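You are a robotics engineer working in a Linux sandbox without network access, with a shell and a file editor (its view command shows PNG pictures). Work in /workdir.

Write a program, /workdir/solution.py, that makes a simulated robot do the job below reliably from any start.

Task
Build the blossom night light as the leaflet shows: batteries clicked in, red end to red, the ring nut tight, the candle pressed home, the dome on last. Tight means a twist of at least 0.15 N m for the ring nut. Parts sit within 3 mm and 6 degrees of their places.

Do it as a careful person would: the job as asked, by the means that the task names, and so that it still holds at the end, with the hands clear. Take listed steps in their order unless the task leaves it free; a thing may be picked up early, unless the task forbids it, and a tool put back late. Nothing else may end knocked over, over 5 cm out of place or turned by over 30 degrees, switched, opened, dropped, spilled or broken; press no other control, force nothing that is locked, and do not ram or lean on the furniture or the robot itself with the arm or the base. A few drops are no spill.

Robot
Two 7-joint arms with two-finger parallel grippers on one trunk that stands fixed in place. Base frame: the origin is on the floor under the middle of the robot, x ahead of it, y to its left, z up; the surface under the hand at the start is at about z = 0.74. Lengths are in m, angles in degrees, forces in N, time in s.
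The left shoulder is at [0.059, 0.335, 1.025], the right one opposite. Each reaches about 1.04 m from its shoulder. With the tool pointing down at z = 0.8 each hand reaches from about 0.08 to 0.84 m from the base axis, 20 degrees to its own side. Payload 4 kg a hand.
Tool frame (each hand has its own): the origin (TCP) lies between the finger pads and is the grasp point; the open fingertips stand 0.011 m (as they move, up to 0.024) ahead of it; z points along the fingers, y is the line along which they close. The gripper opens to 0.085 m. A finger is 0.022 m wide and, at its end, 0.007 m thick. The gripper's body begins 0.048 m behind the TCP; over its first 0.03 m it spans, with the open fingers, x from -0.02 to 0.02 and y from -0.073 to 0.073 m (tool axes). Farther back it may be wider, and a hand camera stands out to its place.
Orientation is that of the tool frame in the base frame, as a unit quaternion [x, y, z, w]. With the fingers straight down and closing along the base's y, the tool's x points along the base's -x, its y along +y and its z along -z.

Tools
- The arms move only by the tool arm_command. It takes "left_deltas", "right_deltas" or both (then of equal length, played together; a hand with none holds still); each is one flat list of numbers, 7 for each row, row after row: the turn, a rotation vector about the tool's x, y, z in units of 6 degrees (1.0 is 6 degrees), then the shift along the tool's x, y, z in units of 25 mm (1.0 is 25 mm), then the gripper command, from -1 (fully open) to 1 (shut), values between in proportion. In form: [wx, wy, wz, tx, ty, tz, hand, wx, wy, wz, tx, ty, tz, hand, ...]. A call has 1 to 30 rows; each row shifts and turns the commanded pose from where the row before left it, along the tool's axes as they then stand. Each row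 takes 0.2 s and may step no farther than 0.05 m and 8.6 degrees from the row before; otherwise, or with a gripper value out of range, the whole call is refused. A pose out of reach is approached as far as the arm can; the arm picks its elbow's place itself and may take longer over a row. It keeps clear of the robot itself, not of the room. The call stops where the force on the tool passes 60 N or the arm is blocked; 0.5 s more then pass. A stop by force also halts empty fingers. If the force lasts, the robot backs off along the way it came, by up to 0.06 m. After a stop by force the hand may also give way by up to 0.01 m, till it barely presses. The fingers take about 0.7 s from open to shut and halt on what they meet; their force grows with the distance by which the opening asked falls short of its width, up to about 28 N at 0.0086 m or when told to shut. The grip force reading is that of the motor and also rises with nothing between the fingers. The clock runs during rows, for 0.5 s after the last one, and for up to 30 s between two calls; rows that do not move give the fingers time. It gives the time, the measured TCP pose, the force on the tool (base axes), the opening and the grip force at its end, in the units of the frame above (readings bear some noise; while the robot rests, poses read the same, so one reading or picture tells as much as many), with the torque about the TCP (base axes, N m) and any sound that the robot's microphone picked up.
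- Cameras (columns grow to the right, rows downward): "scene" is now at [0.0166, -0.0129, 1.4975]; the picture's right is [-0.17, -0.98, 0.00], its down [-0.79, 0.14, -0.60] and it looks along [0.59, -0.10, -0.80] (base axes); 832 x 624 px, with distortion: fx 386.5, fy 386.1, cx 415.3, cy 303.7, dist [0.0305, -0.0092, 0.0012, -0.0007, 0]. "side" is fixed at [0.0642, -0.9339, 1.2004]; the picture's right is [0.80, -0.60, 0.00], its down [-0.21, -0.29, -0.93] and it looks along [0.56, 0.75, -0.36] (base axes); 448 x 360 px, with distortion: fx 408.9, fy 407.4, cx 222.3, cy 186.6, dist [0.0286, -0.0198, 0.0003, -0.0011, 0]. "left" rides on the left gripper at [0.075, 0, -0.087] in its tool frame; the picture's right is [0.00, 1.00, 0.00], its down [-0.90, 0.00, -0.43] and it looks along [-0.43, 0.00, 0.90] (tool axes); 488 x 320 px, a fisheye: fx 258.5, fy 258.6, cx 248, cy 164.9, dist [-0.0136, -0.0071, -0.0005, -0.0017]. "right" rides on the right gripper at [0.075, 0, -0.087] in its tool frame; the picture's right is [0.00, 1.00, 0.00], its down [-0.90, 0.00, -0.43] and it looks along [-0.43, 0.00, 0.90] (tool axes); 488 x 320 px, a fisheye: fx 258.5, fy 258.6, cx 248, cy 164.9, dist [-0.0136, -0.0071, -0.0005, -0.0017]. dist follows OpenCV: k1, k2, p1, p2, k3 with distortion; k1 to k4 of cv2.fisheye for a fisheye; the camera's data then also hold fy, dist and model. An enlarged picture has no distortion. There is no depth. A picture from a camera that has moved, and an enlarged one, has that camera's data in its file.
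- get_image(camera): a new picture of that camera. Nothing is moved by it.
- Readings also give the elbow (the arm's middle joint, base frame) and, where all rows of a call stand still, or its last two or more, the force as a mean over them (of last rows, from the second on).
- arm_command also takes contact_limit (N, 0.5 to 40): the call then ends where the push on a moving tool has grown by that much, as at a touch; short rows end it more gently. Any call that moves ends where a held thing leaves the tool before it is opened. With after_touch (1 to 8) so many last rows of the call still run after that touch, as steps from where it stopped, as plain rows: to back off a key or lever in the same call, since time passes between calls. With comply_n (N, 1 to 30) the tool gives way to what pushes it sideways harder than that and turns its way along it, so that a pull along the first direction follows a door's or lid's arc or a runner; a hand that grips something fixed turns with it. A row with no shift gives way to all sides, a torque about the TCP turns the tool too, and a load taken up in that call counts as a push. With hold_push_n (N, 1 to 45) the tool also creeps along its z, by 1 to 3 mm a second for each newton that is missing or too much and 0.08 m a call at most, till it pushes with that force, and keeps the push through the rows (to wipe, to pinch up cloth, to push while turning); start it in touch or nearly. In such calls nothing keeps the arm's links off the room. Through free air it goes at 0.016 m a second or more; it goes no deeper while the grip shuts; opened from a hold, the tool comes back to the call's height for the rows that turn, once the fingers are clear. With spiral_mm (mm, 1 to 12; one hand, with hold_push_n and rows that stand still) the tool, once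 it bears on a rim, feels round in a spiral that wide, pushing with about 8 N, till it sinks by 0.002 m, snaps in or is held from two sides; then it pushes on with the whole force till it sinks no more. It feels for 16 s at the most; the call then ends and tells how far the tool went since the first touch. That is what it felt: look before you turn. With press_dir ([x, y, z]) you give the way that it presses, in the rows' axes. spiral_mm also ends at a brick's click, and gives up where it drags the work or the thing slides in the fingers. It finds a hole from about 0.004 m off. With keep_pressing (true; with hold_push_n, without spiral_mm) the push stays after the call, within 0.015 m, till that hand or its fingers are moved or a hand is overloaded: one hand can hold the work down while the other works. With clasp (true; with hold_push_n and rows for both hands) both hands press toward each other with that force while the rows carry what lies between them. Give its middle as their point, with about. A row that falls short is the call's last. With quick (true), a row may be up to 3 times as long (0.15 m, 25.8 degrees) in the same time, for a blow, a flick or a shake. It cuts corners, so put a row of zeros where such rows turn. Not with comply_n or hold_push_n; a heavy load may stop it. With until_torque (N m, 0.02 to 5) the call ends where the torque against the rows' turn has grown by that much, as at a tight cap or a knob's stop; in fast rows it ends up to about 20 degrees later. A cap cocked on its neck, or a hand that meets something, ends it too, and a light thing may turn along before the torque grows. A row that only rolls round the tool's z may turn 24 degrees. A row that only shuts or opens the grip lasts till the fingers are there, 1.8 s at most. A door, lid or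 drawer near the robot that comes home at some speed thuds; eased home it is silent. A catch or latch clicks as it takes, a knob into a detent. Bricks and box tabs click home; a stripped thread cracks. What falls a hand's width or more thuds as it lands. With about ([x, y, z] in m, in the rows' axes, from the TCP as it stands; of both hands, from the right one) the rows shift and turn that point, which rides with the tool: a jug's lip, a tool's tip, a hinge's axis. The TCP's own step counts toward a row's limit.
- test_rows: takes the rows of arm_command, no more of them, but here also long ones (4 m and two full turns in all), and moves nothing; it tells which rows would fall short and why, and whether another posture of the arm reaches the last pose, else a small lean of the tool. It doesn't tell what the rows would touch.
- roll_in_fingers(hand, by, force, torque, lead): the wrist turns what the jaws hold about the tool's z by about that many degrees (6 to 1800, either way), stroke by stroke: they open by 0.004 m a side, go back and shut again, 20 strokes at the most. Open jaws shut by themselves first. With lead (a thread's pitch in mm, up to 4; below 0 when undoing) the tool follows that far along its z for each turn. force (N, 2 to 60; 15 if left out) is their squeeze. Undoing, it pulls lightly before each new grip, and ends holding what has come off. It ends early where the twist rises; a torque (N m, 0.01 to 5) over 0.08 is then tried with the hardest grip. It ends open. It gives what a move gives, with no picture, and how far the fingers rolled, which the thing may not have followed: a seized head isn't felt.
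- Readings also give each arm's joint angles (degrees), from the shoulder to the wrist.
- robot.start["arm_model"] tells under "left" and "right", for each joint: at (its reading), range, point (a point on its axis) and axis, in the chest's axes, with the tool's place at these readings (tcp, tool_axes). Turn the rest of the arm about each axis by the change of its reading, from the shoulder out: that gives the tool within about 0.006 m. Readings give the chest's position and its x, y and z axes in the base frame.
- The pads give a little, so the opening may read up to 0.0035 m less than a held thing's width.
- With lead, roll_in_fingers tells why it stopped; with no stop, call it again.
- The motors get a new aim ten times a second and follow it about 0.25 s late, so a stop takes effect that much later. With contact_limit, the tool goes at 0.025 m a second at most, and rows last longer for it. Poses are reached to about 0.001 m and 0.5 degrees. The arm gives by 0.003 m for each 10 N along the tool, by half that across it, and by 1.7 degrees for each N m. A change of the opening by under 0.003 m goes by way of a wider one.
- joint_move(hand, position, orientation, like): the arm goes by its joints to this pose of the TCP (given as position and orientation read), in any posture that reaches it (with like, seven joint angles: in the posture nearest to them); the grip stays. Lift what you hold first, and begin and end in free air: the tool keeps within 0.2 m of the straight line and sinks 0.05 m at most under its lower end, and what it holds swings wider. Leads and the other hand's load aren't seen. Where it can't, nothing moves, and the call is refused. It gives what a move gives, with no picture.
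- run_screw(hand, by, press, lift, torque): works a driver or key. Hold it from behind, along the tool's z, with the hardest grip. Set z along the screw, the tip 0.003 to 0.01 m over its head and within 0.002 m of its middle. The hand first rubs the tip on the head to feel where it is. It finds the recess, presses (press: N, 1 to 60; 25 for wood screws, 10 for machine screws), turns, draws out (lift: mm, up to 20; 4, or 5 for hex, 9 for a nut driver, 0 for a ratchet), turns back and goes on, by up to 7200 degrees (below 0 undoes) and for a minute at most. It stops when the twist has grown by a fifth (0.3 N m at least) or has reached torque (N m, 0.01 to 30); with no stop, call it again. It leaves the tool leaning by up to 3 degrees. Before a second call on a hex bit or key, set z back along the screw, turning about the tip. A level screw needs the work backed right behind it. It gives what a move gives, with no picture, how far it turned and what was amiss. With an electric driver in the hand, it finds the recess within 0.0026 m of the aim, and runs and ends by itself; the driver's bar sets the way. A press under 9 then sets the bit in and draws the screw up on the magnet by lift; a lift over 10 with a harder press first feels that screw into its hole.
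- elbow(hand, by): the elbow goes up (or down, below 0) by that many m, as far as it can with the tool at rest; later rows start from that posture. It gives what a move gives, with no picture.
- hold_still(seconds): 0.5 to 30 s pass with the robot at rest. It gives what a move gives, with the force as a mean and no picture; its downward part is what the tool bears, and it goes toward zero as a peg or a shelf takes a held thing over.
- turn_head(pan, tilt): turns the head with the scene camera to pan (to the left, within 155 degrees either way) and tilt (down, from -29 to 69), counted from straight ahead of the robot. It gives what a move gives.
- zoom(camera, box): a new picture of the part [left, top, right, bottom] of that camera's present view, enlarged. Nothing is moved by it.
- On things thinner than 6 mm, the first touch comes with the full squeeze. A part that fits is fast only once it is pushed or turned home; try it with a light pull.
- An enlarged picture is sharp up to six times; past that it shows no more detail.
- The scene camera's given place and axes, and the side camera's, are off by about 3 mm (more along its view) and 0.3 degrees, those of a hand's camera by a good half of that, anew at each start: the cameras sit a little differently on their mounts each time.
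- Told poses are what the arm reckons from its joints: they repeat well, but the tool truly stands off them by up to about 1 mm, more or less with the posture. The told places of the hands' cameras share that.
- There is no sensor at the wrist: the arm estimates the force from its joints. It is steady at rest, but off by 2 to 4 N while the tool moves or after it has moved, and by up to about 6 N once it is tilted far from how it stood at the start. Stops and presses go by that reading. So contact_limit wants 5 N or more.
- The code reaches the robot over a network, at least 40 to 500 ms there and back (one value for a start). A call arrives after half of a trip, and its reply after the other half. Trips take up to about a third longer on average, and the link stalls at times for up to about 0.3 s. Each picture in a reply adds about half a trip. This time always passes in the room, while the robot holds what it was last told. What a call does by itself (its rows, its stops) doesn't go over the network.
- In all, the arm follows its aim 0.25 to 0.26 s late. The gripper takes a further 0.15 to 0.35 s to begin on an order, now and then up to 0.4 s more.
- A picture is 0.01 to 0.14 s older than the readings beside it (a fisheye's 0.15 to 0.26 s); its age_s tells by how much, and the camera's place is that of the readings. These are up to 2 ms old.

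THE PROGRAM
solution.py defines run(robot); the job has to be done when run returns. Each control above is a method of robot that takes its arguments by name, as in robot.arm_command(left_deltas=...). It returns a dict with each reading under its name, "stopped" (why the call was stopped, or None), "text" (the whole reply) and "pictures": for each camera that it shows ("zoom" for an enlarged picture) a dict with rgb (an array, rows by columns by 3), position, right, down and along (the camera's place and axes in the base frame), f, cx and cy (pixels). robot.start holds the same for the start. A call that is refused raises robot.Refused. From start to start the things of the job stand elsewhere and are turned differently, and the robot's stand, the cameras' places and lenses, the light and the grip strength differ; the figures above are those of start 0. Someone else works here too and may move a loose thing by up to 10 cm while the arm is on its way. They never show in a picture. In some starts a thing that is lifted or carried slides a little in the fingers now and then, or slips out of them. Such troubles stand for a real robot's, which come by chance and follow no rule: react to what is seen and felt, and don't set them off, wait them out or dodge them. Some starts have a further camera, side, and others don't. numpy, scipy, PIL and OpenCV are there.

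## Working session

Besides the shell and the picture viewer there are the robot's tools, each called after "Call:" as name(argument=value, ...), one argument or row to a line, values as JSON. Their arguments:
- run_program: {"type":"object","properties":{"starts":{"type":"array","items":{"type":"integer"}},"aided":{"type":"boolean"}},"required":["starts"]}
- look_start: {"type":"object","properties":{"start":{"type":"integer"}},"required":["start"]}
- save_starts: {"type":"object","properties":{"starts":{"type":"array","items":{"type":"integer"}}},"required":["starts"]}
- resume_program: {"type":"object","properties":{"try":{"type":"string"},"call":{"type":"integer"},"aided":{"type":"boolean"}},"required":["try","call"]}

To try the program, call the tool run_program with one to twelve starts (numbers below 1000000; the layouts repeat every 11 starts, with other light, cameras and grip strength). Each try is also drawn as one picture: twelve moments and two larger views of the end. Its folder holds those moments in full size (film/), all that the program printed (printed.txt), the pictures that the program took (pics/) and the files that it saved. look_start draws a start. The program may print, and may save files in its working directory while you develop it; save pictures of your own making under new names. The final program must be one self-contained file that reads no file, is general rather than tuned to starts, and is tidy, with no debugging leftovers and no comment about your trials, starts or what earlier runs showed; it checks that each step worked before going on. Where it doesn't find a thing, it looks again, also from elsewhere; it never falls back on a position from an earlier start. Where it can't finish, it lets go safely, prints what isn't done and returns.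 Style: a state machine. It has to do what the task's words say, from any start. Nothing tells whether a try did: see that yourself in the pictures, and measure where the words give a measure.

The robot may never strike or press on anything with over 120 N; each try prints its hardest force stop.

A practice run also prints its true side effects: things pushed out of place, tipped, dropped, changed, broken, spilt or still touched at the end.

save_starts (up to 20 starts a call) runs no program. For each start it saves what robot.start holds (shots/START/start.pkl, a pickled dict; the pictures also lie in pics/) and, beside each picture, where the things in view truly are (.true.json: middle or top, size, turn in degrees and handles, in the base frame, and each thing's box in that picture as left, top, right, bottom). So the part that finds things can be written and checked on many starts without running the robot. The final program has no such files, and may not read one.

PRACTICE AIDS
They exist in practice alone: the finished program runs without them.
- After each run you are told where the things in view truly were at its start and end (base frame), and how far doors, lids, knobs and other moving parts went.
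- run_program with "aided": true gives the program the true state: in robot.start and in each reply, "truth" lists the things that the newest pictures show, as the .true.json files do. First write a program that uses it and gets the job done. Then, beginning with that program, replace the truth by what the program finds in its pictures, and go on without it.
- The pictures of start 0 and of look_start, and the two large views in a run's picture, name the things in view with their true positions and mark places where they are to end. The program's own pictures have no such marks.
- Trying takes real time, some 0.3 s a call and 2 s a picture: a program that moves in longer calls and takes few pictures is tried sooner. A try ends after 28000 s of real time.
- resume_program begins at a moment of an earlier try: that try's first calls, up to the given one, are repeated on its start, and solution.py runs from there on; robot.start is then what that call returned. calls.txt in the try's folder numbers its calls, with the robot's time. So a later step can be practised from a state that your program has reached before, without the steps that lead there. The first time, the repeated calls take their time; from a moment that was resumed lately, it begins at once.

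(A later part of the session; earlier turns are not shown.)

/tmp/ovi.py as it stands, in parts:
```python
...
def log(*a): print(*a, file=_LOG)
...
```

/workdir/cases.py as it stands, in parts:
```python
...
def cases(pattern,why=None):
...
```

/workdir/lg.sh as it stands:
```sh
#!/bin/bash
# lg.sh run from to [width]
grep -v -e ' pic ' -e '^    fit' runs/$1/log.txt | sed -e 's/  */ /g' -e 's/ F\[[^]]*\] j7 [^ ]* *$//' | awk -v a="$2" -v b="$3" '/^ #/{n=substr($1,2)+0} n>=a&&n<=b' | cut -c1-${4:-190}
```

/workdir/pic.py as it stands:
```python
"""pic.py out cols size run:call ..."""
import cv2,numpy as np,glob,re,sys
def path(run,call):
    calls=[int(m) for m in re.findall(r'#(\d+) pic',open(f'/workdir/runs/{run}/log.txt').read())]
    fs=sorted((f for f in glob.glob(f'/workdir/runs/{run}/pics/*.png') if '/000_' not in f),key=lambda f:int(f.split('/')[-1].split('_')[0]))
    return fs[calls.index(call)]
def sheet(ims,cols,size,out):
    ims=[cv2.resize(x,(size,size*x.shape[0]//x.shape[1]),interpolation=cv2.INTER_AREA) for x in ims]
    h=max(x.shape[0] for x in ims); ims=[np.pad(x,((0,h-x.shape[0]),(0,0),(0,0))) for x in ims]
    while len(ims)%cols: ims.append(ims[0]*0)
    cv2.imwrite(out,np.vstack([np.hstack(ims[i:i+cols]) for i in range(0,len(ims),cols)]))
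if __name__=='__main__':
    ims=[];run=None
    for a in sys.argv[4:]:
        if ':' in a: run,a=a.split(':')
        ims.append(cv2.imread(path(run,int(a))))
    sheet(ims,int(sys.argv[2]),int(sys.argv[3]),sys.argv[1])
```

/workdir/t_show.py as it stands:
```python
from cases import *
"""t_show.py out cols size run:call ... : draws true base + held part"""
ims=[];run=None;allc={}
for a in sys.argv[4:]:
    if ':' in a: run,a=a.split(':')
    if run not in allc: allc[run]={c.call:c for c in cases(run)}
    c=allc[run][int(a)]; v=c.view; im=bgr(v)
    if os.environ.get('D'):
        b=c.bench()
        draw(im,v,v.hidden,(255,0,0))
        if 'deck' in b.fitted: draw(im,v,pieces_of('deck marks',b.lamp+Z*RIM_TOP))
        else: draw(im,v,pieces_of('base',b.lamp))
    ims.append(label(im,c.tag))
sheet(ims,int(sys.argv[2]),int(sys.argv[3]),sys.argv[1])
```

Call:
run_program(
  starts=[44,45,46,47,48,49,50,51,52,53,54],
  aided=true,
)

```text
start 44: the program ran to its end; ended at 815 s after 521 calls; force stops 0; side effects: none; picture: runs/022_start44/film.png
truly, at the start (base frame, m): lamp base middle [0.643, -0.197, 0.772], turned -91.0 degrees; deck middle [0.467, -0.4, 0.751], turned 83.0 degrees; leaf pick middle [0.363, 0.161, 0.762], turned -103.0 degrees; blossom pick middle [0.628, 0.257, 0.766], turned 108.0 degrees; leaf pick middle [0.776, 0.053, 0.762], turned -121.0 degrees; blossom pick middle [0.717, 0.017, 0.751], turned -122.0 degrees; leaf pick middle [0.466, -0.228, 0.762], turned 78.0 degrees; blossom pick middle [0.476, -0.149, 0.766], turned -148.0 degrees; leaf pick middle [0.664, 0.086, 0.77], turned -91.0 degrees; blossom pick middle [0.48, 0.257, 0.766], turned 114.0 degrees; dome middle [0.655, -0.491, 0.817], turned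 -95.0 degrees; battery middle [0.45, -0.065, 0.747], turned -19.0 degrees; battery middle [0.388, 0.077, 0.747], turned -126.0 degrees; ring nut middle [0.729, 0.112, 0.745], turned 120.0 degrees; electric candle middle [0.517, 0.121, 0.791], turned 89.0 degrees; cell rest middle [0.516, 0.031, 0.75], turned -91.0 degrees
truly, at the end (base frame, m): lamp base middle [0.644, -0.204, 0.772], turned -101.0 degrees; deck middle [0.644, -0.204, 0.781], turned -102.0 degrees; leaf pick middle [0.591, -0.193, 0.792], turned -146.0 degrees; blossom pick middle [0.616, -0.162, 0.796], turned 8.0 degrees; leaf pick middle [0.633, -0.257, 0.792], turned -14.0 degrees; blossom pick middle [0.686, -0.176, 0.796], turned 74.0 degrees; leaf pick middle [0.697, -0.215, 0.792], turned 54.0 degrees; blossom pick middle [0.671, -0.246, 0.796], turned -141.0 degrees; leaf pick middle [0.655, -0.151, 0.792], turned -146.0 degrees; blossom pick middle [0.602, -0.232, 0.796], turned 83.0 degrees; dome middle [0.645, -0.204, 0.847], turned -68.0 degrees; battery middle [0.651, -0.168, 0.761], turned 79.0 degrees; battery middle [0.637, -0.239, 0.761], turned -101.0 degrees; ring nut middle [0.644, -0.204, 0.797], turned 5.0 degrees; electric candle middle [0.644, -0.203, 0.835], turned 63.0 degrees; teal t-shirt middle [0.693, -0.72, 0.772], its own corners (two of the hem, then the upper outer ends) [[0.614, -0.725, 0.741], [0.686, -0.716, 0.741], [0.743, -0.819, 0.741], [0.639, -0.644, 0.741]], the middle of its top edge [0.777, -0.743, 0.745], 20% lying open
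While setting the dome on: the dome left the fingers
While setting the dome on: the right arm did not get where it was sent (stopped in row 1 (right hand): the held thing left the tool; the commanded pose is now the measured one)
While setting the dome on: the dome left the fingers
While setting the dome on: the right arm did not get where it was sent (stopped in row 1 (right hand): the held thing left the tool; the commanded pose is now the measured one)
While setting the dome on: the dome left the fingers
While setting the dome on: the dome does not go down
The night light is built.
robot time 815 calls 521 pics 193

start 45: the program ran to its end; ended at 862 s after 532 calls; force stops 0; side effects: none; picture: runs/022_start45/film.png
truly, at the start (base frame, m): lamp base middle [0.582, -0.044, 0.772], turned -88.0 degrees; deck middle [0.47, -0.293, 0.751], turned 163.0 degrees; leaf pick middle [0.773, 0.285, 0.762], turned 170.0 degrees; blossom pick middle [0.616, 0.1, 0.774], turned 43.0 degrees; leaf pick middle [0.719, 0.045, 0.762], turned -7.0 degrees; blossom pick middle [0.438, 0.367, 0.766], turned 118.0 degrees; leaf pick middle [0.723, -0.134, 0.762], turned 28.0 degrees; blossom pick middle [0.827, 0.226, 0.766], turned 166.0 degrees; leaf pick middle [0.684, 0.227, 0.77], turned -90.0 degrees; blossom pick middle [0.627, 0.4, 0.766], turned 102.0 degrees; dome middle [0.694, -0.363, 0.817], turned -84.0 degrees; battery middle [0.406, 0.07, 0.747], turned -144.0 degrees; battery middle [0.379, 0.283, 0.747], turned -5.0 degrees; ring nut middle [0.515, 0.173, 0.751], turned -29.0 degrees; electric candle middle [0.515, 0.285, 0.791], turned 90.0 degrees; cell rest middle [0.515, 0.195, 0.75], turned -90.0 degrees
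truly, at the end (base frame, m): lamp base middle [0.586, -0.08, 0.772], turned -104.0 degrees; deck middle [0.587, -0.08, 0.781], turned -105.0 degrees; leaf pick middle [0.639, -0.094, 0.792], turned -102.0 degrees; blossom pick middle [0.562, -0.036, 0.796], turned 48.0 degrees; leaf pick middle [0.574, -0.132, 0.792], turned -31.0 degrees; blossom pick middle [0.543, -0.105, 0.796], turned -176.0 degrees; leaf pick middle [0.6, -0.027, 0.792], turned 52.0 degrees; blossom pick middle [0.612, -0.124, 0.796], turned -108.0 degrees; leaf pick middle [0.535, -0.067, 0.792], turned -125.0 degrees; blossom pick middle [0.631, -0.055, 0.796], turned -136.0 degrees; dome middle [0.588, -0.08, 0.847], turned -54.0 degrees; battery middle [0.595, -0.045, 0.761], turned -105.0 degrees; battery middle [0.578, -0.115, 0.761], turned 76.0 degrees; ring nut middle [0.586, -0.08, 0.797], turned -54.0 degrees; electric candle middle [0.587, -0.08, 0.835], turned 75.0 degrees; teal t-shirt middle [0.693, -0.571, 0.772], its own corners (two of the hem, then the upper outer ends) [[0.614, -0.575, 0.741], [0.686, -0.567, 0.741], [0.742, -0.669, 0.741], [0.638, -0.494, 0.741]], the middle of its top edge [0.777, -0.593, 0.745], 20% lying open
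While clicking in the batteries: the battery does not click in
While clicking in the batteries: the battery does not click in
While clicking in the batteries: the fingers did not close on the battery
While setting the dome on: the dome left the fingers
While setting the dome on: the lamp is not where it was
The night light is built.
robot time 862 calls 532 pics 210

start 46: the program ran to its end; ended at 881 s after 499 calls; force stops 0; side effects: none; picture: runs/022_start46/film.png
truly, at the start (base frame, m): lamp base middle [0.575, -0.2, 0.772], turned -90.0 degrees; deck middle [0.54, -0.413, 0.751], turned -85.0 degrees; leaf pick middle [0.814, 0.156, 0.762], turned 165.0 degrees; blossom pick middle [0.597, 0.237, 0.766], turned -19.0 degrees; leaf pick middle [0.718, -0.047, 0.762], turned -176.0 degrees; blossom pick middle [0.473, 0.249, 0.766], turned -137.0 degrees; leaf pick middle [0.421, -0.1, 0.762], turned 155.0 degrees; blossom pick middle [0.326, -0.117, 0.766], turned 74.0 degrees; leaf pick middle [0.736, 0.241, 0.762], turned -8.0 degrees; blossom pick middle [0.564, 0.039, 0.753], turned -167.0 degrees; dome middle [0.72, -0.508, 0.817], turned -80.0 degrees; battery middle [0.42, 0.111, 0.747], turned -24.0 degrees; battery middle [0.425, -0.213, 0.747], turned 38.0 degrees; ring nut middle [0.406, 0.065, 0.745], turned -174.0 degrees; electric candle middle [0.515, 0.135, 0.791], turned 90.0 degrees; cell rest middle [0.515, 0.045, 0.75], turned -90.0 degrees
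truly, at the end (base frame, m): lamp base middle [0.577, -0.196, 0.772], turned -99.0 degrees; deck middle [0.577, -0.195, 0.781], turned -99.0 degrees; leaf pick middle [0.631, -0.204, 0.792], turned -177.0 degrees; blossom pick middle [0.607, -0.236, 0.796], turned 159.0 degrees; leaf pick middle [0.524, -0.187, 0.792], turned -157.0 degrees; blossom pick middle [0.536, -0.226, 0.796], turned -152.0 degrees; leaf pick middle [0.585, -0.142, 0.792], turned 141.0 degrees; blossom pick middle [0.547, -0.154, 0.796], turned -1.0 degrees; leaf pick middle [0.568, -0.249, 0.792], turned -55.0 degrees; blossom pick middle [0.618, -0.166, 0.796], turned 108.0 degrees; dome middle [0.578, -0.196, 0.847], turned -35.0 degrees; battery middle [0.582, -0.16, 0.761], turned 81.0 degrees; battery middle [0.571, -0.231, 0.761], turned -98.0 degrees; ring nut middle [0.577, -0.196, 0.797], turned 130.0 degrees; electric candle middle [0.578, -0.196, 0.836], turned 62.0 degrees; teal t-shirt middle [0.693, -0.72, 0.772], its own corners (two of the hem, then the upper outer ends) [[0.614, -0.725, 0.741], [0.686, -0.716, 0.741], [0.743, -0.819, 0.741], [0.639, -0.644, 0.741]], the middle of its top edge [0.777, -0.743, 0.745], 20% lying open
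While clicking in the batteries: the fingers did not close on the battery
While planting the blossoms: the yellow met something on its way down
While planting the blossoms: the yellow left the fingers
The night light is built.
robot time 881 calls 499 pics 178

start 47: the program ran to its end; ended at 782 s after 471 calls; force stops 0; side effects: none; picture: runs/022_start47/film.png
truly, at the start (base frame, m): lamp base middle [0.644, -0.201, 0.772], turned -86.0 degrees; deck middle [0.524, -0.431, 0.751], turned 63.0 degrees; leaf pick middle [0.748, 0.24, 0.762], turned 59.0 degrees; blossom pick middle [0.677, 0.215, 0.766], turned 166.0 degrees; leaf pick middle [0.83, 0.06, 0.762], turned -18.0 degrees; blossom pick middle [0.403, 0.129, 0.766], turned -173.0 degrees; leaf pick middle [0.496, -0.142, 0.762], turned -4.0 degrees; blossom pick middle [0.717, -0.344, 0.766], turned -33.0 degrees; leaf pick middle [0.424, -0.1, 0.762], turned 97.0 degrees; blossom pick middle [0.437, -0.215, 0.766], turned -79.0 degrees; dome middle [0.745, -0.475, 0.817], turned -90.0 degrees; battery middle [0.783, -0.005, 0.747], turned -163.0 degrees; battery middle [0.625, 0.243, 0.747], turned 3.0 degrees; ring nut middle [0.559, 0.207, 0.745], turned -130.0 degrees; electric candle middle [0.565, 0.135, 0.791], turned 90.0 degrees; cell rest middle [0.565, 0.045, 0.75], turned -90.0 degrees
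truly, at the end (base frame, m): lamp base middle [0.646, -0.192, 0.772], turned -94.0 degrees; deck middle [0.646, -0.193, 0.781], turned -94.0 degrees; leaf pick middle [0.7, -0.196, 0.792], turned 1.0 degrees; blossom pick middle [0.612, -0.156, 0.796], turned 160.0 degrees; leaf pick middle [0.593, -0.19, 0.792], turned -45.0 degrees; blossom pick middle [0.608, -0.227, 0.796], turned 71.0 degrees; leaf pick middle [0.643, -0.246, 0.792], turned -34.0 degrees; blossom pick middle [0.679, -0.231, 0.796], turned 24.0 degrees; leaf pick middle [0.65, -0.139, 0.792], turned 73.0 degrees; blossom pick middle [0.684, -0.16, 0.796], turned -148.0 degrees; dome middle [0.645, -0.193, 0.847], turned -60.0 degrees; battery middle [0.649, -0.157, 0.762], turned -94.0 degrees; battery middle [0.643, -0.228, 0.761], turned -95.0 degrees; ring nut middle [0.646, -0.192, 0.797], turned 161.0 degrees; electric candle middle [0.647, -0.192, 0.835], turned 60.0 degrees; teal t-shirt middle [0.743, -0.72, 0.772], its own corners (two of the hem, then the upper outer ends) [[0.664, -0.725, 0.741], [0.736, -0.716, 0.741], [0.793, -0.819, 0.741], [0.689, -0.644, 0.741]], the middle of its top edge [0.827, -0.743, 0.745], 20% lying open
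While planting the blossoms: the pink is not where it was
The night light is built.
robot time 782 calls 471 pics 174

start 48: the program ran to its end; ended at 809 s after 403 calls; force stops 0; side effects: none; picture: runs/022_start48/film.png
truly, at the start (base frame, m): lamp base middle [0.575, -0.2, 0.772], turned -90.0 degrees; deck middle [0.449, -0.403, 0.751], turned -171.0 degrees; leaf pick middle [0.779, 0.203, 0.762], turned 18.0 degrees; blossom pick middle [0.755, 0.121, 0.766], turned 43.0 degrees; leaf pick middle [0.616, 0.013, 0.77], turned -90.0 degrees; blossom pick middle [0.595, 0.229, 0.766], turned -61.0 degrees; leaf pick middle [0.437, -0.126, 0.762], turned 162.0 degrees; blossom pick middle [0.719, -0.157, 0.766], turned -148.0 degrees; leaf pick middle [0.702, -0.258, 0.762], turned 81.0 degrees; blossom pick middle [0.416, 0.169, 0.766], turned 49.0 degrees; dome middle [0.682, -0.453, 0.817], turned -98.0 degrees; battery middle [0.409, 0.026, 0.747], turned 15.0 degrees; battery middle [0.847, 0.043, 0.747], turned 108.0 degrees; ring nut middle [0.375, -0.183, 0.745], turned 156.0 degrees; electric candle middle [0.536, 0.141, 0.791], turned 88.0 degrees; cell rest middle [0.533, 0.051, 0.75], turned -92.0 degrees
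truly, at the end (base frame, m): lamp base middle [0.582, -0.195, 0.772], turned -105.0 degrees; deck middle [0.583, -0.195, 0.781], turned -105.0 degrees; leaf pick middle [0.531, -0.182, 0.792], turned -20.0 degrees; blossom pick middle [0.609, -0.239, 0.796], turned -144.0 degrees; leaf pick middle [0.569, -0.248, 0.792], turned -88.0 degrees; blossom pick middle [0.539, -0.221, 0.796], turned -111.0 degrees; leaf pick middle [0.596, -0.142, 0.792], turned 141.0 degrees; blossom pick middle [0.557, -0.152, 0.796], turned 175.0 degrees; leaf pick middle [0.635, -0.208, 0.792], turned 72.0 degrees; blossom pick middle [0.626, -0.17, 0.796], turned 70.0 degrees; dome middle [0.582, -0.195, 0.847], turned -68.0 degrees; battery middle [0.572, -0.23, 0.761], turned -105.0 degrees; battery middle [0.592, -0.161, 0.761], turned -105.0 degrees; ring nut middle [0.582, -0.195, 0.797], turned 103.0 degrees; electric candle middle [0.582, -0.195, 0.835], turned 74.0 degrees; teal t-shirt middle [0.693, -0.72, 0.772], its own corners (two of the hem, then the upper outer ends) [[0.614, -0.725, 0.741], [0.686, -0.716, 0.741], [0.743, -0.819, 0.741], [0.639, -0.644, 0.741]], the middle of its top edge [0.777, -0.743, 0.745], 20% lying open
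The night light is built.
robot time 809 calls 403 pics 149

start 49: the program ran to its end; ended at 706 s after 440 calls; force stops 0; side effects: none; picture: runs/022_start49/film.png
truly, at the start (base frame, m): lamp base middle [0.582, -0.102, 0.772], turned -90.0 degrees; deck middle [0.472, -0.342, 0.751], turned 54.0 degrees; leaf pick middle [0.734, 0.159, 0.762], turned 48.0 degrees; blossom pick middle [0.554, 0.335, 0.766], turned 5.0 degrees; leaf pick middle [0.416, 0.073, 0.762], turned 28.0 degrees; blossom pick middle [0.783, 0.219, 0.766], turned 90.0 degrees; leaf pick middle [0.737, 0.008, 0.762], turned 94.0 degrees; blossom pick middle [0.727, -0.119, 0.766], turned -126.0 degrees; leaf pick middle [0.365, 0.337, 0.762], turned -16.0 degrees; blossom pick middle [0.639, 0.268, 0.751], turned 79.0 degrees; dome middle [0.693, -0.41, 0.817], turned -97.0 degrees; battery middle [0.842, 0.296, 0.747], turned -56.0 degrees; battery middle [0.414, 0.262, 0.747], turned -40.0 degrees; ring nut middle [0.423, 0.185, 0.745], turned -161.0 degrees; electric candle middle [0.515, 0.235, 0.791], turned 90.0 degrees; cell rest middle [0.515, 0.145, 0.75], turned -90.0 degrees
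truly, at the end (base frame, m): lamp base middle [0.573, -0.098, 0.772], turned -104.0 degrees; deck middle [0.573, -0.098, 0.781], turned -102.0 degrees; leaf pick middle [0.562, -0.151, 0.792], turned 62.0 degrees; blossom pick middle [0.545, -0.056, 0.796], turned -154.0 degrees; leaf pick middle [0.584, -0.046, 0.792], turned -11.0 degrees; blossom pick middle [0.531, -0.125, 0.796], turned 142.0 degrees; leaf pick middle [0.52, -0.087, 0.792], turned 78.0 degrees; blossom pick middle [0.6, -0.141, 0.796], turned 118.0 degrees; leaf pick middle [0.626, -0.109, 0.792], turned 85.0 degrees; blossom pick middle [0.615, -0.07, 0.796], turned 49.0 degrees; dome middle [0.574, -0.098, 0.847], turned -67.0 degrees; battery middle [0.565, -0.134, 0.761], turned -104.0 degrees; battery middle [0.582, -0.064, 0.762], turned -104.0 degrees; ring nut middle [0.573, -0.098, 0.797], turned 139.0 degrees; electric candle middle [0.573, -0.099, 0.835], turned 75.0 degrees; teal t-shirt middle [0.693, -0.62, 0.772], its own corners (two of the hem, then the upper outer ends) [[0.614, -0.625, 0.741], [0.686, -0.616, 0.741], [0.743, -0.719, 0.741], [0.638, -0.544, 0.741]], the middle of its top edge [0.777, -0.643, 0.745], 20% lying open
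While planting the leaves: the leaf is not where it was
The night light is built.
robot time 706 calls 440 pics 160

start 50: the program ran to its end; ended at 844 s after 418 calls; force stops 0; side effects: none; picture: runs/022_start50/film.png
truly, at the start (base frame, m): lamp base middle [0.617, -0.096, 0.772], turned -91.0 degrees; deck middle [0.537, -0.389, 0.751], turned -72.0 degrees; leaf pick middle [0.638, 0.211, 0.762], turned -135.0 degrees; blossom pick middle [0.767, 0.294, 0.766], turned 146.0 degrees; leaf pick middle [0.481, -0.057, 0.762], turned 13.0 degrees; blossom pick middle [0.751, -0.018, 0.766], turned -31.0 degrees; leaf pick middle [0.777, 0.162, 0.762], turned -85.0 degrees; blossom pick middle [0.843, 0.17, 0.766], turned 39.0 degrees; leaf pick middle [0.695, -0.231, 0.762], turned -49.0 degrees; blossom pick middle [0.423, 0.117, 0.766], turned 147.0 degrees; dome middle [0.737, -0.364, 0.817], turned -87.0 degrees; battery middle [0.54, 0.036, 0.753], turned 64.0 degrees; battery middle [0.584, 0.327, 0.747], turned 105.0 degrees; ring nut middle [0.475, 0.297, 0.745], turned 153.0 degrees; electric candle middle [0.559, 0.225, 0.791], turned 90.0 degrees; cell rest middle [0.559, 0.135, 0.75], turned -90.0 degrees
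truly, at the end (base frame, m): lamp base middle [0.621, -0.098, 0.772], turned -108.0 degrees; deck middle [0.622, -0.097, 0.781], turned -108.0 degrees; leaf pick middle [0.571, -0.081, 0.792], turned -162.0 degrees; blossom pick middle [0.645, -0.143, 0.796], turned -36.0 degrees; leaf pick middle [0.639, -0.046, 0.792], turned 30.0 degrees; blossom pick middle [0.577, -0.12, 0.796], turned -59.0 degrees; leaf pick middle [0.673, -0.114, 0.792], turned -108.0 degrees; blossom pick middle [0.599, -0.053, 0.796], turned 55.0 degrees; leaf pick middle [0.606, -0.148, 0.792], turned -38.0 degrees; blossom pick middle [0.668, -0.074, 0.796], turned 176.0 degrees; dome middle [0.622, -0.098, 0.847], turned -57.0 degrees; battery middle [0.61, -0.132, 0.761], turned -109.0 degrees; battery middle [0.632, -0.063, 0.761], turned -107.0 degrees; ring nut middle [0.621, -0.098, 0.797], turned 122.0 degrees; electric candle middle [0.621, -0.098, 0.835], turned 63.0 degrees; teal t-shirt middle [0.743, -0.621, 0.772], its own corners (two of the hem, then the upper outer ends) [[0.664, -0.625, 0.741], [0.736, -0.617, 0.741], [0.792, -0.719, 0.741], [0.688, -0.544, 0.741]], the middle of its top edge [0.827, -0.643, 0.745], 20% lying open
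The night light is built.
robot time 844 calls 418 pics 153

start 51: the program ran to its end; ended at 694 s after 455 calls; force stops 0; side effects: none; picture: runs/022_start51/film.png
truly, at the start (base frame, m): lamp base middle [0.576, -0.187, 0.772], turned -93.0 degrees; deck middle [0.487, -0.429, 0.751], turned 4.0 degrees; leaf pick middle [0.502, 0.204, 0.762], turned 139.0 degrees; blossom pick middle [0.716, -0.055, 0.766], turned -57.0 degrees; leaf pick middle [0.596, 0.261, 0.762], turned 29.0 degrees; blossom pick middle [0.727, -0.212, 0.766], turned -127.0 degrees; leaf pick middle [0.732, -0.346, 0.762], turned 82.0 degrees; blossom pick middle [0.421, 0.017, 0.766], turned -142.0 degrees; leaf pick middle [0.337, 0.148, 0.762], turned -162.0 degrees; blossom pick middle [0.678, 0.194, 0.766], turned 118.0 degrees; dome middle [0.693, -0.513, 0.817], turned -89.0 degrees; battery middle [0.852, 0.066, 0.747], turned -22.0 degrees; battery middle [0.794, 0.085, 0.747], turned -153.0 degrees; ring nut middle [0.403, -0.293, 0.745], turned -176.0 degrees; electric candle middle [0.515, 0.135, 0.791], turned 90.0 degrees; cell rest middle [0.515, 0.045, 0.75], turned -90.0 degrees
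truly, at the end (base frame, m): lamp base middle [0.577, -0.197, 0.772], turned -111.0 degrees; deck middle [0.577, -0.197, 0.781], turned -113.0 degrees; leaf pick middle [0.528, -0.177, 0.792], turned 129.0 degrees; blossom pick middle [0.558, -0.15, 0.796], turned -18.0 degrees; leaf pick middle [0.627, -0.218, 0.792], turned -22.0 degrees; blossom pick middle [0.624, -0.178, 0.796], turned 176.0 degrees; leaf pick middle [0.556, -0.247, 0.792], turned 106.0 degrees; blossom pick middle [0.596, -0.245, 0.796], turned 137.0 degrees; leaf pick middle [0.598, -0.148, 0.792], turned 170.0 degrees; blossom pick middle [0.531, -0.217, 0.796], turned 105.0 degrees; dome middle [0.578, -0.197, 0.847], turned -59.0 degrees; battery middle [0.564, -0.23, 0.761], turned -111.0 degrees; battery middle [0.59, -0.163, 0.761], turned -110.0 degrees; ring nut middle [0.577, -0.197, 0.797], turned 153.0 degrees; electric candle middle [0.577, -0.197, 0.835], turned 59.0 degrees; teal t-shirt middle [0.693, -0.72, 0.772], its own corners (two of the hem, then the upper outer ends) [[0.614, -0.725, 0.741], [0.686, -0.716, 0.741], [0.743, -0.819, 0.741], [0.639, -0.644, 0.741]], the middle of its top edge [0.777, -0.743, 0.745], 20% lying open
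While planting the blossoms: the fingers did not close on the yellow
The night light is built.
robot time 694 calls 455 pics 158

start 52: the program ran to its end; ended at 1000 s after 475 calls; force stops 0; side effects: none; picture: runs/022_start52/film.png
truly, at the start (base frame, m): lamp base middle [0.625, -0.1, 0.772], turned -90.0 degrees; deck middle [0.507, -0.336, 0.751], turned -159.0 degrees; leaf pick middle [0.664, 0.359, 0.762], turned 38.0 degrees; blossom pick middle [0.753, 0.244, 0.766], turned -20.0 degrees; leaf pick middle [0.451, -0.093, 0.762], turned 19.0 degrees; blossom pick middle [0.761, -0.037, 0.766], turned 28.0 degrees; leaf pick middle [0.716, -0.23, 0.762], turned -89.0 degrees; blossom pick middle [0.665, 0.051, 0.774], turned -87.0 degrees; leaf pick middle [0.559, 0.322, 0.762], turned -58.0 degrees; blossom pick middle [0.424, 0.191, 0.766], turned -105.0 degrees; dome middle [0.736, -0.376, 0.817], turned -90.0 degrees; battery middle [0.476, 0.299, 0.747], turned 130.0 degrees; battery middle [0.489, 0.086, 0.747], turned -50.0 degrees; ring nut middle [0.816, 0.171, 0.745], turned 171.0 degrees; electric candle middle [0.567, 0.221, 0.791], turned 89.0 degrees; cell rest middle [0.566, 0.131, 0.75], turned -91.0 degrees
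truly, at the end (base frame, m): lamp base middle [0.638, -0.13, 0.772], turned -100.0 degrees; deck middle [0.639, -0.13, 0.781], turned -100.0 degrees; leaf pick middle [0.692, -0.138, 0.792], turned -17.0 degrees; blossom pick middle [0.669, -0.171, 0.796], turned -178.0 degrees; leaf pick middle [0.647, -0.076, 0.792], turned -5.0 degrees; blossom pick middle [0.598, -0.159, 0.796], turned 12.0 degrees; leaf pick middle [0.586, -0.12, 0.792], turned -60.0 degrees; blossom pick middle [0.61, -0.089, 0.796], turned -167.0 degrees; leaf pick middle [0.63, -0.183, 0.792], turned 83.0 degrees; blossom pick middle [0.68, -0.1, 0.796], turned -98.0 degrees; dome middle [0.638, -0.13, 0.847], turned -60.0 degrees; battery middle [0.632, -0.166, 0.762], turned -100.0 degrees; battery middle [0.644, -0.094, 0.761], turned 80.0 degrees; ring nut middle [0.638, -0.13, 0.797], turned 47.0 degrees; electric candle middle [0.639, -0.13, 0.835], turned 89.0 degrees; teal t-shirt middle [0.743, -0.62, 0.772], its own corners (two of the hem, then the upper outer ends) [[0.664, -0.625, 0.741], [0.736, -0.616, 0.741], [0.793, -0.719, 0.741], [0.688, -0.544, 0.741]], the middle of its top edge [0.827, -0.643, 0.745], 20% lying open
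While clicking in the batteries: the battery is not where it was
The night light is built.
robot time 1000 calls 475 pics 166

start 53: the program ran to its end; ended at 832 s after 488 calls; force stops 0; side effects: none; picture: runs/022_start53/film.png
truly, at the start (base frame, m): lamp base middle [0.695, -0.136, 0.772], turned -3.0 degrees; deck middle [0.45, -0.207, 0.751], turned 81.0 degrees; leaf pick middle [0.828, 0.128, 0.762], turned -76.0 degrees; blossom pick middle [0.923, 0.203, 0.766], turned 140.0 degrees; leaf pick middle [0.693, 0.289, 0.762], turned -115.0 degrees; blossom pick middle [0.594, 0.331, 0.766], turned 103.0 degrees; leaf pick middle [0.433, 0.192, 0.762], turned 150.0 degrees; blossom pick middle [0.44, 0.087, 0.766], turned 96.0 degrees; leaf pick middle [0.785, 0.192, 0.762], turned 116.0 degrees; blossom pick middle [0.461, -0.062, 0.766], turned -83.0 degrees; dome middle [0.65, -0.461, 0.817], turned 0.0 degrees; battery middle [0.578, 0.09, 0.753], turned -163.0 degrees; battery middle [0.607, 0.252, 0.747], turned -116.0 degrees; ring nut middle [0.556, -0.079, 0.745], turned -162.0 degrees; electric candle middle [0.584, 0.184, 0.791], turned 84.0 degrees; cell rest middle [0.575, 0.094, 0.75], turned -96.0 degrees
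truly, at the end (base frame, m): lamp base middle [0.694, -0.14, 0.772], turned -18.0 degrees; deck middle [0.693, -0.141, 0.781], turned -16.0 degrees; leaf pick middle [0.678, -0.193, 0.792], turned -98.0 degrees; blossom pick middle [0.738, -0.116, 0.796], turned 75.0 degrees; leaf pick middle [0.642, -0.126, 0.792], turned 100.0 degrees; blossom pick middle [0.717, -0.184, 0.796], turned 146.0 degrees; leaf pick middle [0.708, -0.088, 0.792], turned 130.0 degrees; blossom pick middle [0.649, -0.165, 0.796], turned 149.0 degrees; leaf pick middle [0.745, -0.156, 0.792], turned 135.0 degrees; blossom pick middle [0.669, -0.096, 0.796], turned 165.0 degrees; dome middle [0.694, -0.141, 0.847], turned 30.0 degrees; battery middle [0.66, -0.129, 0.761], turned -18.0 degrees; battery middle [0.728, -0.152, 0.762], turned -18.0 degrees; ring nut middle [0.694, -0.14, 0.797], turned 157.0 degrees; electric candle middle [0.693, -0.141, 0.835], turned 55.0 degrees; teal t-shirt middle [0.743, -0.671, 0.772], its own corners (two of the hem, then the upper outer ends) [[0.664, -0.675, 0.741], [0.736, -0.667, 0.741], [0.792, -0.769, 0.741], [0.688, -0.594, 0.741]], the middle of its top edge [0.827, -0.693, 0.745], 20% lying open
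While planting the blossoms: the fingers did not close on the yellow
The night light is built.
robot time 832 calls 488 pics 171

start 54: the program ran to its end; ended at 788 s after 476 calls; force stops 0; side effects: none; picture: runs/022_start54/film.png
truly, at the start (base frame, m): lamp base middle [0.593, -0.13, 0.772], turned -88.0 degrees; deck middle [0.451, -0.379, 0.751], turned 154.0 degrees; leaf pick middle [0.668, 0.331, 0.762], turned -4.0 degrees; blossom pick middle [0.522, 0.298, 0.766], turned 83.0 degrees; leaf pick middle [0.713, 0.262, 0.749], turned 118.0 degrees; blossom pick middle [0.731, -0.07, 0.766], turned 11.0 degrees; leaf pick middle [0.668, -0.288, 0.762], turned 67.0 degrees; blossom pick middle [0.603, -0.266, 0.766], turned 86.0 degrees; leaf pick middle [0.426, 0.225, 0.762], turned -155.0 degrees; blossom pick middle [0.607, 0.154, 0.774], turned -91.0 degrees; dome middle [0.766, -0.413, 0.817], turned -93.0 degrees; battery middle [0.763, 0.331, 0.747], turned 136.0 degrees; battery middle [0.883, 0.237, 0.747], turned 35.0 degrees; ring nut middle [0.395, 0.087, 0.745], turned -66.0 degrees; electric candle middle [0.515, 0.235, 0.791], turned 90.0 degrees; cell rest middle [0.515, 0.145, 0.75], turned -90.0 degrees
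truly, at the end (base frame, m): lamp base middle [0.606, -0.125, 0.772], turned -105.0 degrees; deck middle [0.607, -0.125, 0.781], turned -105.0 degrees; leaf pick middle [0.594, -0.177, 0.792], turned 81.0 degrees; blossom pick middle [0.633, -0.169, 0.796], turned 77.0 degrees; leaf pick middle [0.66, -0.139, 0.792], turned 142.0 degrees; blossom pick middle [0.564, -0.15, 0.796], turned 5.0 degrees; leaf pick middle [0.62, -0.073, 0.792], turned 90.0 degrees; blossom pick middle [0.582, -0.081, 0.796], turned 18.0 degrees; leaf pick middle [0.554, -0.111, 0.792], turned -156.0 degrees; blossom pick middle [0.651, -0.1, 0.796], turned -157.0 degrees; dome middle [0.606, -0.125, 0.847], turned -63.0 degrees; battery middle [0.615, -0.09, 0.762], turned -106.0 degrees; battery middle [0.597, -0.16, 0.761], turned -105.0 degrees; ring nut middle [0.606, -0.125, 0.797], turned -123.0 degrees; electric candle middle [0.606, -0.125, 0.835], turned 76.0 degrees; teal t-shirt middle [0.693, -0.62, 0.772], its own corners (two of the hem, then the upper outer ends) [[0.614, -0.625, 0.741], [0.686, -0.616, 0.741], [0.743, -0.719, 0.741], [0.638, -0.544, 0.741]], the middle of its top edge [0.777, -0.643, 0.745], 20% lying open
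While clicking in the batteries: the battery left the fingers
The night light is built.
robot time 788 calls 476 pics 166
```

```bash
cd /workdir; cat > t_batt.py <<'E'
from cases import *
out=[]
for r in sorted(glob.glob('runs/'+sys.argv[1])):
    cs=[c for c in cases(os.path.basename(r)) if 'fit_battery' in c.why and 'watch_lamp' in c.why and len(c.fitted)==2]
    if cs: out.append(f'{os.path.basename(r)}:{cs[-1].call}')
print(' '.join(out))
E
python3 t_show.py v/a.png 6 260 $(OMP_NUM_THREADS=1 python3 t_batt.py '022_*'); n=$(grep -n '=== fit_dome' runs/022_start44/log.txt | head -1 | sed 's/.*call //'); ./lg.sh 022_start44 $n 999 175 | grep -v '^ [a-z]' | sed 's/stopped in row \([0-9]*\) ([a-z]* hand)/S\1/' | head -90
```

```text
 #407 658s l19 [427.9 670.1 950.7] f40 l0 op85.2
 #408 661s r9 [655.5 -492.3 997.4] f-55 l0 op84.8
 #410 663s r6 [655.7 -494.4 997.8] f15 l0 op84.8
measure 0s dome [654.7 -491.5 817.5] y0.0 t0.0 h0 ERR [-0.3 -0.5 0.5] true y-95 t0
plan dome [655 -492 740] t0 right c0.1 w27 take f30 l0 -> lamp f60 l0 0s
 #412 666s r6 [655.3 -491.5 933.0] f30 l0 op40.4
 #413 668s r2 [654.4 -490.9 897.9] f30 l0 op40.4 F[-0 1 0] j7 -20,50,40/33 cont8 
 #414 669s r1 [654.4 -490.9 898.3] f30 l0 op26.8
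load True dome [654.6 -491.5 818.7] y-0.1 t0.6 h115 ERR [-0.4 -0.5 0.7] true y-95 t0 in [0.2 0.7 79.6] [-0.2 -0.6] TRUEin [0.8 0.5 80.3]
 #416 670s r5 [654.6 -490.5 943.3] f30 l0 op0.0
!!! Hitch('the dome left the fingers')
=== recover at 670s call 416
 #417 671s r9 [654.6 -490.5 942.8] f30 l0 op0.0 F[-1 1 0] j7 -20,48,40/34 S1: the held thing left the tool; the commanded pose is now the measured o
!!! Hitch('the right arm did not get where it was sent (S1: the held thing left the tool; the commanded pose is now the measured one)')
=== recover at 671s call 417
 #418 675s r9 [430.8 -670.3 950.4] f-40 l0 op0.0
survey 3s boards {'rack': ('[631.8 54.5 740.0]', 89.5), 'rest': ('[517.3 30.5 740.0]', 89.2), 'leaflet': ('[770.0 -244.4 740.0]', 0.7)} 
=== fit_dome at 675s call 424
plan dome [654 -491 740] t0 right c0.0 w27 take f0 l0 -> lamp f30 l0 0s
 #425 681s r9 [654.3 -489.8 996.5] f-70 l1 op85.2
 #427 683s r6 [654.1 -492.0 998.2] f-0 l1 op85.2
measure 0s dome [654.2 -491.0 817.5] y0.0 t0.0 h0 ERR [0.2 -1.0 0.5] true y-94 t0
plan dome [654 -491 740] t0 right c0.1 w27 take f0 l0 -> lamp f30 l0 0s
 #429 686s r5 [653.9 -490.3 932.7] f-0 l0 op41.2
 #430 688s r2 [653.4 -491.2 897.4] f0 l0 op41.2 F[-1 1 1] j7 -27,52,2/3 cont8 
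 #431 689s r1 [653.5 -491.1 898.5] f0 l0 op26.8
load True dome [653.8 -491.8 818.6] y0.0 t0.6 h110 ERR [-0.2 -0.8 0.6] true y-95 t0 in [0.1 0.4 79.9] [-0.1 -0.4] TRUEin [0.3 -0.4 80.5]
 #433 692s r5 [653.5 -491.3 943.0] f0 l0 op0.0 F[-0 0 -0] j7 -26,50,4/4 S5: the held thing left the tool; the commanded pose is now the measured one
!!! Hitch('the dome left the fingers')
=== recover at 692s call 433
 #434 693s r8 [653.6 -491.3 943.0] f0 l0 op0.0 F[-0 1 -0] j7 -26,50,4/4 S1: the held thing left the tool; the commanded pose is now the measured one
!!! Hitch('the right arm did not get where it was sent (S1: the held thing left the tool; the commanded pose is now the measured one)')
=== recover at 693s call 434
 #435 695s r8 [429.1 -669.3 950.6] f-40 l0 op0.0
survey 3s boards {'rack': ('[631.6 54.5 740.0]', 89.5), 'rest': ('[517.3 30.6 740.0]', 89.1), 'leaflet': ('[769.8 -244.9 740.0]', 0.8)} 
=== fit_dome at 695s call 441
plan dome [638 -519 740] t0 right c0.0 w27 take f-15 l0 -> lamp f15 l0 0s
 #442 702s r11 [639.3 -520.1 996.1] f55 l0 op85.2
 #443 703s r1 [637.1 -518.8 998.3] f55 l0 op85.2
 #445 705s r6 [637.9 -518.2 998.5] f-15 l0 op85.2
measure 0s dome [637.0 -518.5 817.5] y0.0 t0.0 h0 ERR [-0.0 -1.5 0.5] true y-96 t0
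plan dome [637 -519 740] t0 right c0.1 w27 take f0 l0 -> lamp f30 l0 0s
 #447 708s r6 [636.8 -518.7 932.9] f0 l0 op40.8
 #448 710s r2 [637.1 -518.4 897.5] f0 l0 op40.8 F[-0 0 1] j7 -20,48,16/6 cont8 
 #449 711s r1 [637.1 -517.9 897.5] f-0 l0 op26.8
load True dome [637.4 -518.6 818.4] y-0.2 t0.6 h110 ERR [0.4 -0.6 0.4] true y-95 t0 in [0.1 0.5 79.1] [-0.1 -0.5] TRUEin [-0.3 -0.1 79.5]
 #451 713s r5 [637.4 -518.4 942.7] f-0 l0 op7.2
!!! Hitch('the dome left the fingers')
=== recover at 713s call 451
 #452 714s r1 [637.4 -518.4 942.8] f-0 l0 op14.0
 #453 716s r8 [428.9 -670.1 948.6] f-40 l0 op14.0
survey 3s boards {'rack': ('[631.4 54.5 740.0]', 89.4), 'rest': ('[517.0 30.4 740.0]', 89.2), 'leaflet': ('[769.9 -244.7 740.0]', 0.7)} 
=== fit_dome at 716s call 459
plan dome [667 -533 740] t0 right c0.0 w27 take f0 l0 -> lamp f30 l0 0s
 #460 723s r9 [667.3 -533.4 996.5] f-70 l0 op85.2
 #462 725s r6 [666.3 -533.7 998.2] f0 l0 op85.2
measure 0s dome [665.3 -531.7 817.5] y0.0 t0.0 h0 ERR [-0.7 -0.7 0.5] true y-98 t0
plan dome [665 -532 740] t0 right c0.0 w27 take f0 l0 -> lamp f30 l0 0s
 #464 728s r5 [666.6 -529.7 932.0] f0 l0 op41.2
 #465 729s r1 [665.1 -532.1 933.1] f-0 l0 op41.2
 #466 731s r2 [665.4 -531.7 898.1] f-0 l0 op41.2 F[0 1 1] j7 -31,57,4/8 cont8 
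 #467 732s r1 [665.3 -531.6 897.9] f-0 l0 op26.4
load True dome [665.7 -532.1 818.6] y-0.1 t0.6 h122 ERR [-0.3 -0.1 0.6] true y-98 t0 in [-0.0 0.8 79.3] [0.0 -0.7] TRUEin [0.2 0.7 79.9]
 #469 734s r5 [665.1 -531.7 943.3] f-0 l0 op26.4
glance 0s base [646.5 -205.3 772.0] y-100.6 t0.0 h0 ERR [2.5 -1.3 0.0] true y-101 t0
 #471 739s r18 [646.7 -205.3 1052.6] f30 l1 op26.4
lamp 0s base [645.0 -205.2 772.0] y-100.6 t0.0 h0 ERR [1.0 -1.2 0.0] true y-101 t0 | deck [645.0 -205.2 781.0] y-100.6 t0.0 h0 ERR [1.0 -1.2 0.0] true y-102 t0
load True dome [646.2 -205.3 973.2] y30.3 t0.4 h17 ERR [0.2 -0.3 1.2] true y-68 t1 in [-0.4 0.9 79.4] [0.4 -0.7] TRUEin [-0.4 0.6 80.6]
 #474 741s r2 [643.9 -205.1 1031.8] f30 l1 op26.4 F[-2 1 -1] j7 -3,47,3/9 cont10 
 #475 746s r22 [645.6 -205.8 945.3] f30 l1 op26.4 F[-0 0 -1] j7 -6,50,1/7 cont5 
 #476 747s r1 [644.6 -205.5 941.0] f30 l1 op26.4 F[-1 1 -1] j7 -6,50,0/7 cont10 
 #477 749s r11 [644.5 -205.2 932.5] f30 l1 op26.4 F[-2 1 0] j7 -6,51,-0/7 cont5 S9: the force on the tool changed by as much as was asked; the comma
 #478 751s r6 [644.6 -204.5 932.1] f30 l1 op26.4 F[-2 1 1] j7 -6,51,-1/6 cont6 S5: the force on the tool changed by as much as was asked; the comman
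 #479 752s r1 [644.1 -205.2 940.4] f30 l1 op26.4
 #480 752s r1 [647.2 -204.3 941.2] f30 l1 op26.4 F[-1 1 -1] j7 -6,51,1/7 cont10 
 #481 755s r11 [646.9 -204.3 933.3] f30 l1 op26.4 F[-2 1 2] j7 -6,51,0/7 cont5 S8: the force on the tool changed by as much as was asked; the comman
 #482 756s r6 [646.6 -204.0 933.2] f30 l1 op26.4 F[-2 0 1] j7 -6,51,0/7 cont6 S5: the force on the tool changed by as much as was asked; the command
 #483 757s r1 [647.0 -203.8 941.1] f30 l1 op26.4
 #484 758s r1 [643.6 -206.4 940.8] f30 l1 op26.4 F[-1 3 -1] j7 -6,50,0/7 cont10 
 #485 760s r11 [643.6 -205.5 932.2] f30 l1 op26.4 F[-1 2 0] j7 -6,50,-0/6 cont5 S9: the force on the tool changed by as much as was asked; the comma
 #486 762s r5 [643.6 -205.5 932.2] f30 l1 op26.4 F[-1 1 1] j7 -6,50,-0/6 cont6 S4: the force on the tool changed by as much as was asked; the comman
 #487 763s r1 [644.5 -207.1 941.7] f30 l1 op26.4
 #488 763s r1 [642.9 -203.5 939.2] f30 l0 op26.4 F[-2 0 -1] j7 -5,50,0/6 cont10 
 #489 766s r10 [644.1 -203.5 932.6] f30 l1 op26.4 F[-2 -1 1] j7 -6,50,0/6 cont5 S8: the force on the tool changed by as much as was asked; the comma
 #490 767s r6 [643.5 -203.3 932.1] f30 l1 op26.4 F[-2 -0 0] j7 -6,50,0/6 cont6 S5: the force on the tool changed by as much as was asked; the comman
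 #491 768s r1 [644.0 -203.3 941.5] f30 l1 op26.4
 #492 769s r1 [646.4 -206.7 940.0] f30 l1 op26.4 F[-2 0 -0] j7 -6,50,1/7 cont10 
 #493 771s r11 [645.1 -206.1 933.1] f30 l1 op26.4 F[-1 2 -0] j7 -6,50,1/7 cont5 S8: the force on the tool changed by as much as was asked; the comma
 #494 773s r6 [644.9 -205.8 932.7] f30 l1 op26.4 F[-2 3 -0] j7 -6,50,1/7 cont6 S5: the force on the tool changed by as much as was asked; the comman
 #495 774s r1 [645.3 -206.9 941.2] f30 l1 op26.4
```

View /workdir/v/a.png

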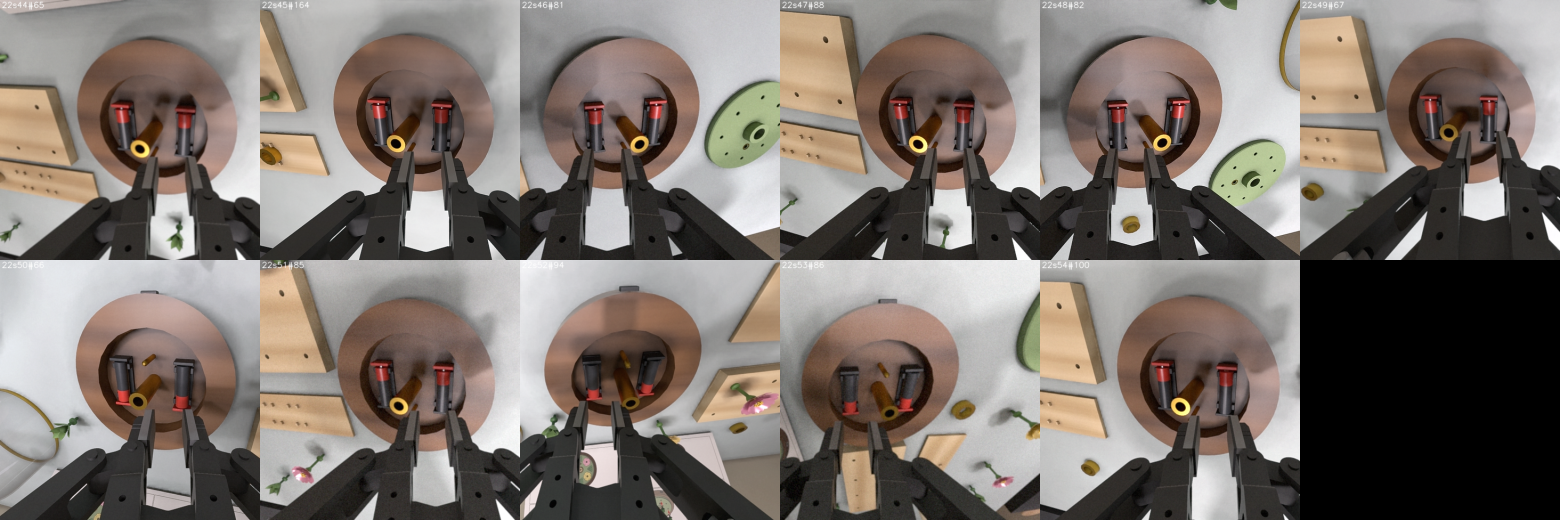

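```bash
cd /workdir; cat > t_slip.py <<'E'
import re,glob,collections,sys
n=collections.Counter()
for f in sorted(glob.glob('runs/0*/log.txt')):
    if f[5:8]<'016': continue
    L=open(f).read().split('\n'); since=None
    for i,l in enumerate(L):
        m=re.match(r"!!! Hitch\('the (\w+) left the fingers",l)
        if m and 'INJECT' not in L[i-2]+L[i-1]+L[i-3]:
            # calls since the grip
            calls=[]
            for k in range(i-1,max(i-400,0),-1):
                q=re.match(r'  #(\d+) (\d+)s ([lr]\d+) \[(\S+) (\S+) (\S+)\].* op(\S+)',L[k])
                if q: calls.append(q)
                if L[k].startswith('plan'): break
            ops=[float(q[7]) for q in calls[::-1]]
            g=next(j for j in range(1,len(ops)) if ops[j]<ops[j-1]-3 and ops[j-1]<70)
            cs=calls[::-1][g:]
            print(f[5:-8],m[1],'calls after grip',len(cs)-1,'secs',int(cs[-1][2])-int(cs[0][2]),'op',[q[7] for q in cs][:5],cs[-1][3],'thud' in L[i-1])
E
python3 t_slip.py; grep -n "'dome'" src/b_shapes.py | cut -c1-220; python3 t_show.py v/a.png 4 330 022_start44:415 022_start44:432 022_start44:450 022_start44:468
```

```text
016_start12 yellow calls after grip 2 secs 5 op ['39.1', '39.1', '0.0'] l19 False
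018_start18 leaf calls after grip 2 secs 5 op ['28.5', '28.5', '0.0'] l23 True
019_start22 nut calls after grip 1 secs 2 op ['30.9', '18.3'] r5 False
019_start22 yellow calls after grip 79 secs 136 op ['39.9', '39.9', '38.1', '38.1', '38.1'] l30 False
019_start25 deck calls after grip 2 secs 8 op ['31.9', '31.9', '0.0'] r17 False
019_start27 deck calls after grip 2 secs 6 op ['31.7', '31.7', '0.0'] r18 False
019_start28 pink calls after grip 2 secs 5 op ['40.6', '40.6', '0.0'] l18 False
019_start29 battery calls after grip 1 secs 2 op ['13.9', '0.0'] l5 False
019_start29 deck calls after grip 1 secs 3 op ['31.9', '0.0'] r5 False
019_start29 yellow calls after grip 27 secs 50 op ['40.9', '40.9', '39.1', '39.1', '39.1'] l17 True
019_start29 yellow calls after grip 2 secs 5 op ['40.9', '40.9', '0.0'] r22 True
019_start31 battery calls after grip 2 secs 3 op ['14.4', '14.4', '0.0'] r17 False
019_start32 deck calls after grip 1 secs 2 op ['31.4', '0.0'] r5 False
019_start32 leaf calls after grip 2 secs 5 op ['29.7', '29.7', '0.0'] r24 True
021_start34 leaf calls after grip 75 secs 128 op ['28.3', '28.3', '27.9', '27.9', '27.9'] r30 True
021_start34 leaf calls after grip 8 secs 26 op ['11.6', '11.6', '11.6', '11.6', '11.6'] l30 True
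021_start34 leaf calls after grip 10 secs 37 op ['11.6', '11.6', '11.6', '11.6', '11.6'] l30 True
021_start41 deck calls after grip 4 secs 12 op ['30.8', '30.8', '30.8', '30.8', '0.0'] r24 True
021_start43 deck calls after grip 1 secs 2 op ['31.9', '12.5'] r5 False
022_start44 dome calls after grip 1 secs 1 op ['26.8', '0.0'] r5 False
022_start44 dome calls after grip 1 secs 3 op ['26.8', '0.0'] r5 False
022_start44 dome calls after grip 1 secs 2 op ['26.8', '7.2'] r5 False
022_start45 dome calls after grip 1 secs 2 op ['26.5', '0.0'] r5 False
022_start46 yellow calls after grip 5 secs 17 op ['40.8', '40.8', '38.4', '38.4', '38.4'] r21 True
022_start54 battery calls after grip 2 secs 5 op ['14.0', '14.0', '0.0'] l22 False
82:    'dome': KNOB + tube('gold', 78, 81, 0, 4, sides=24),
```

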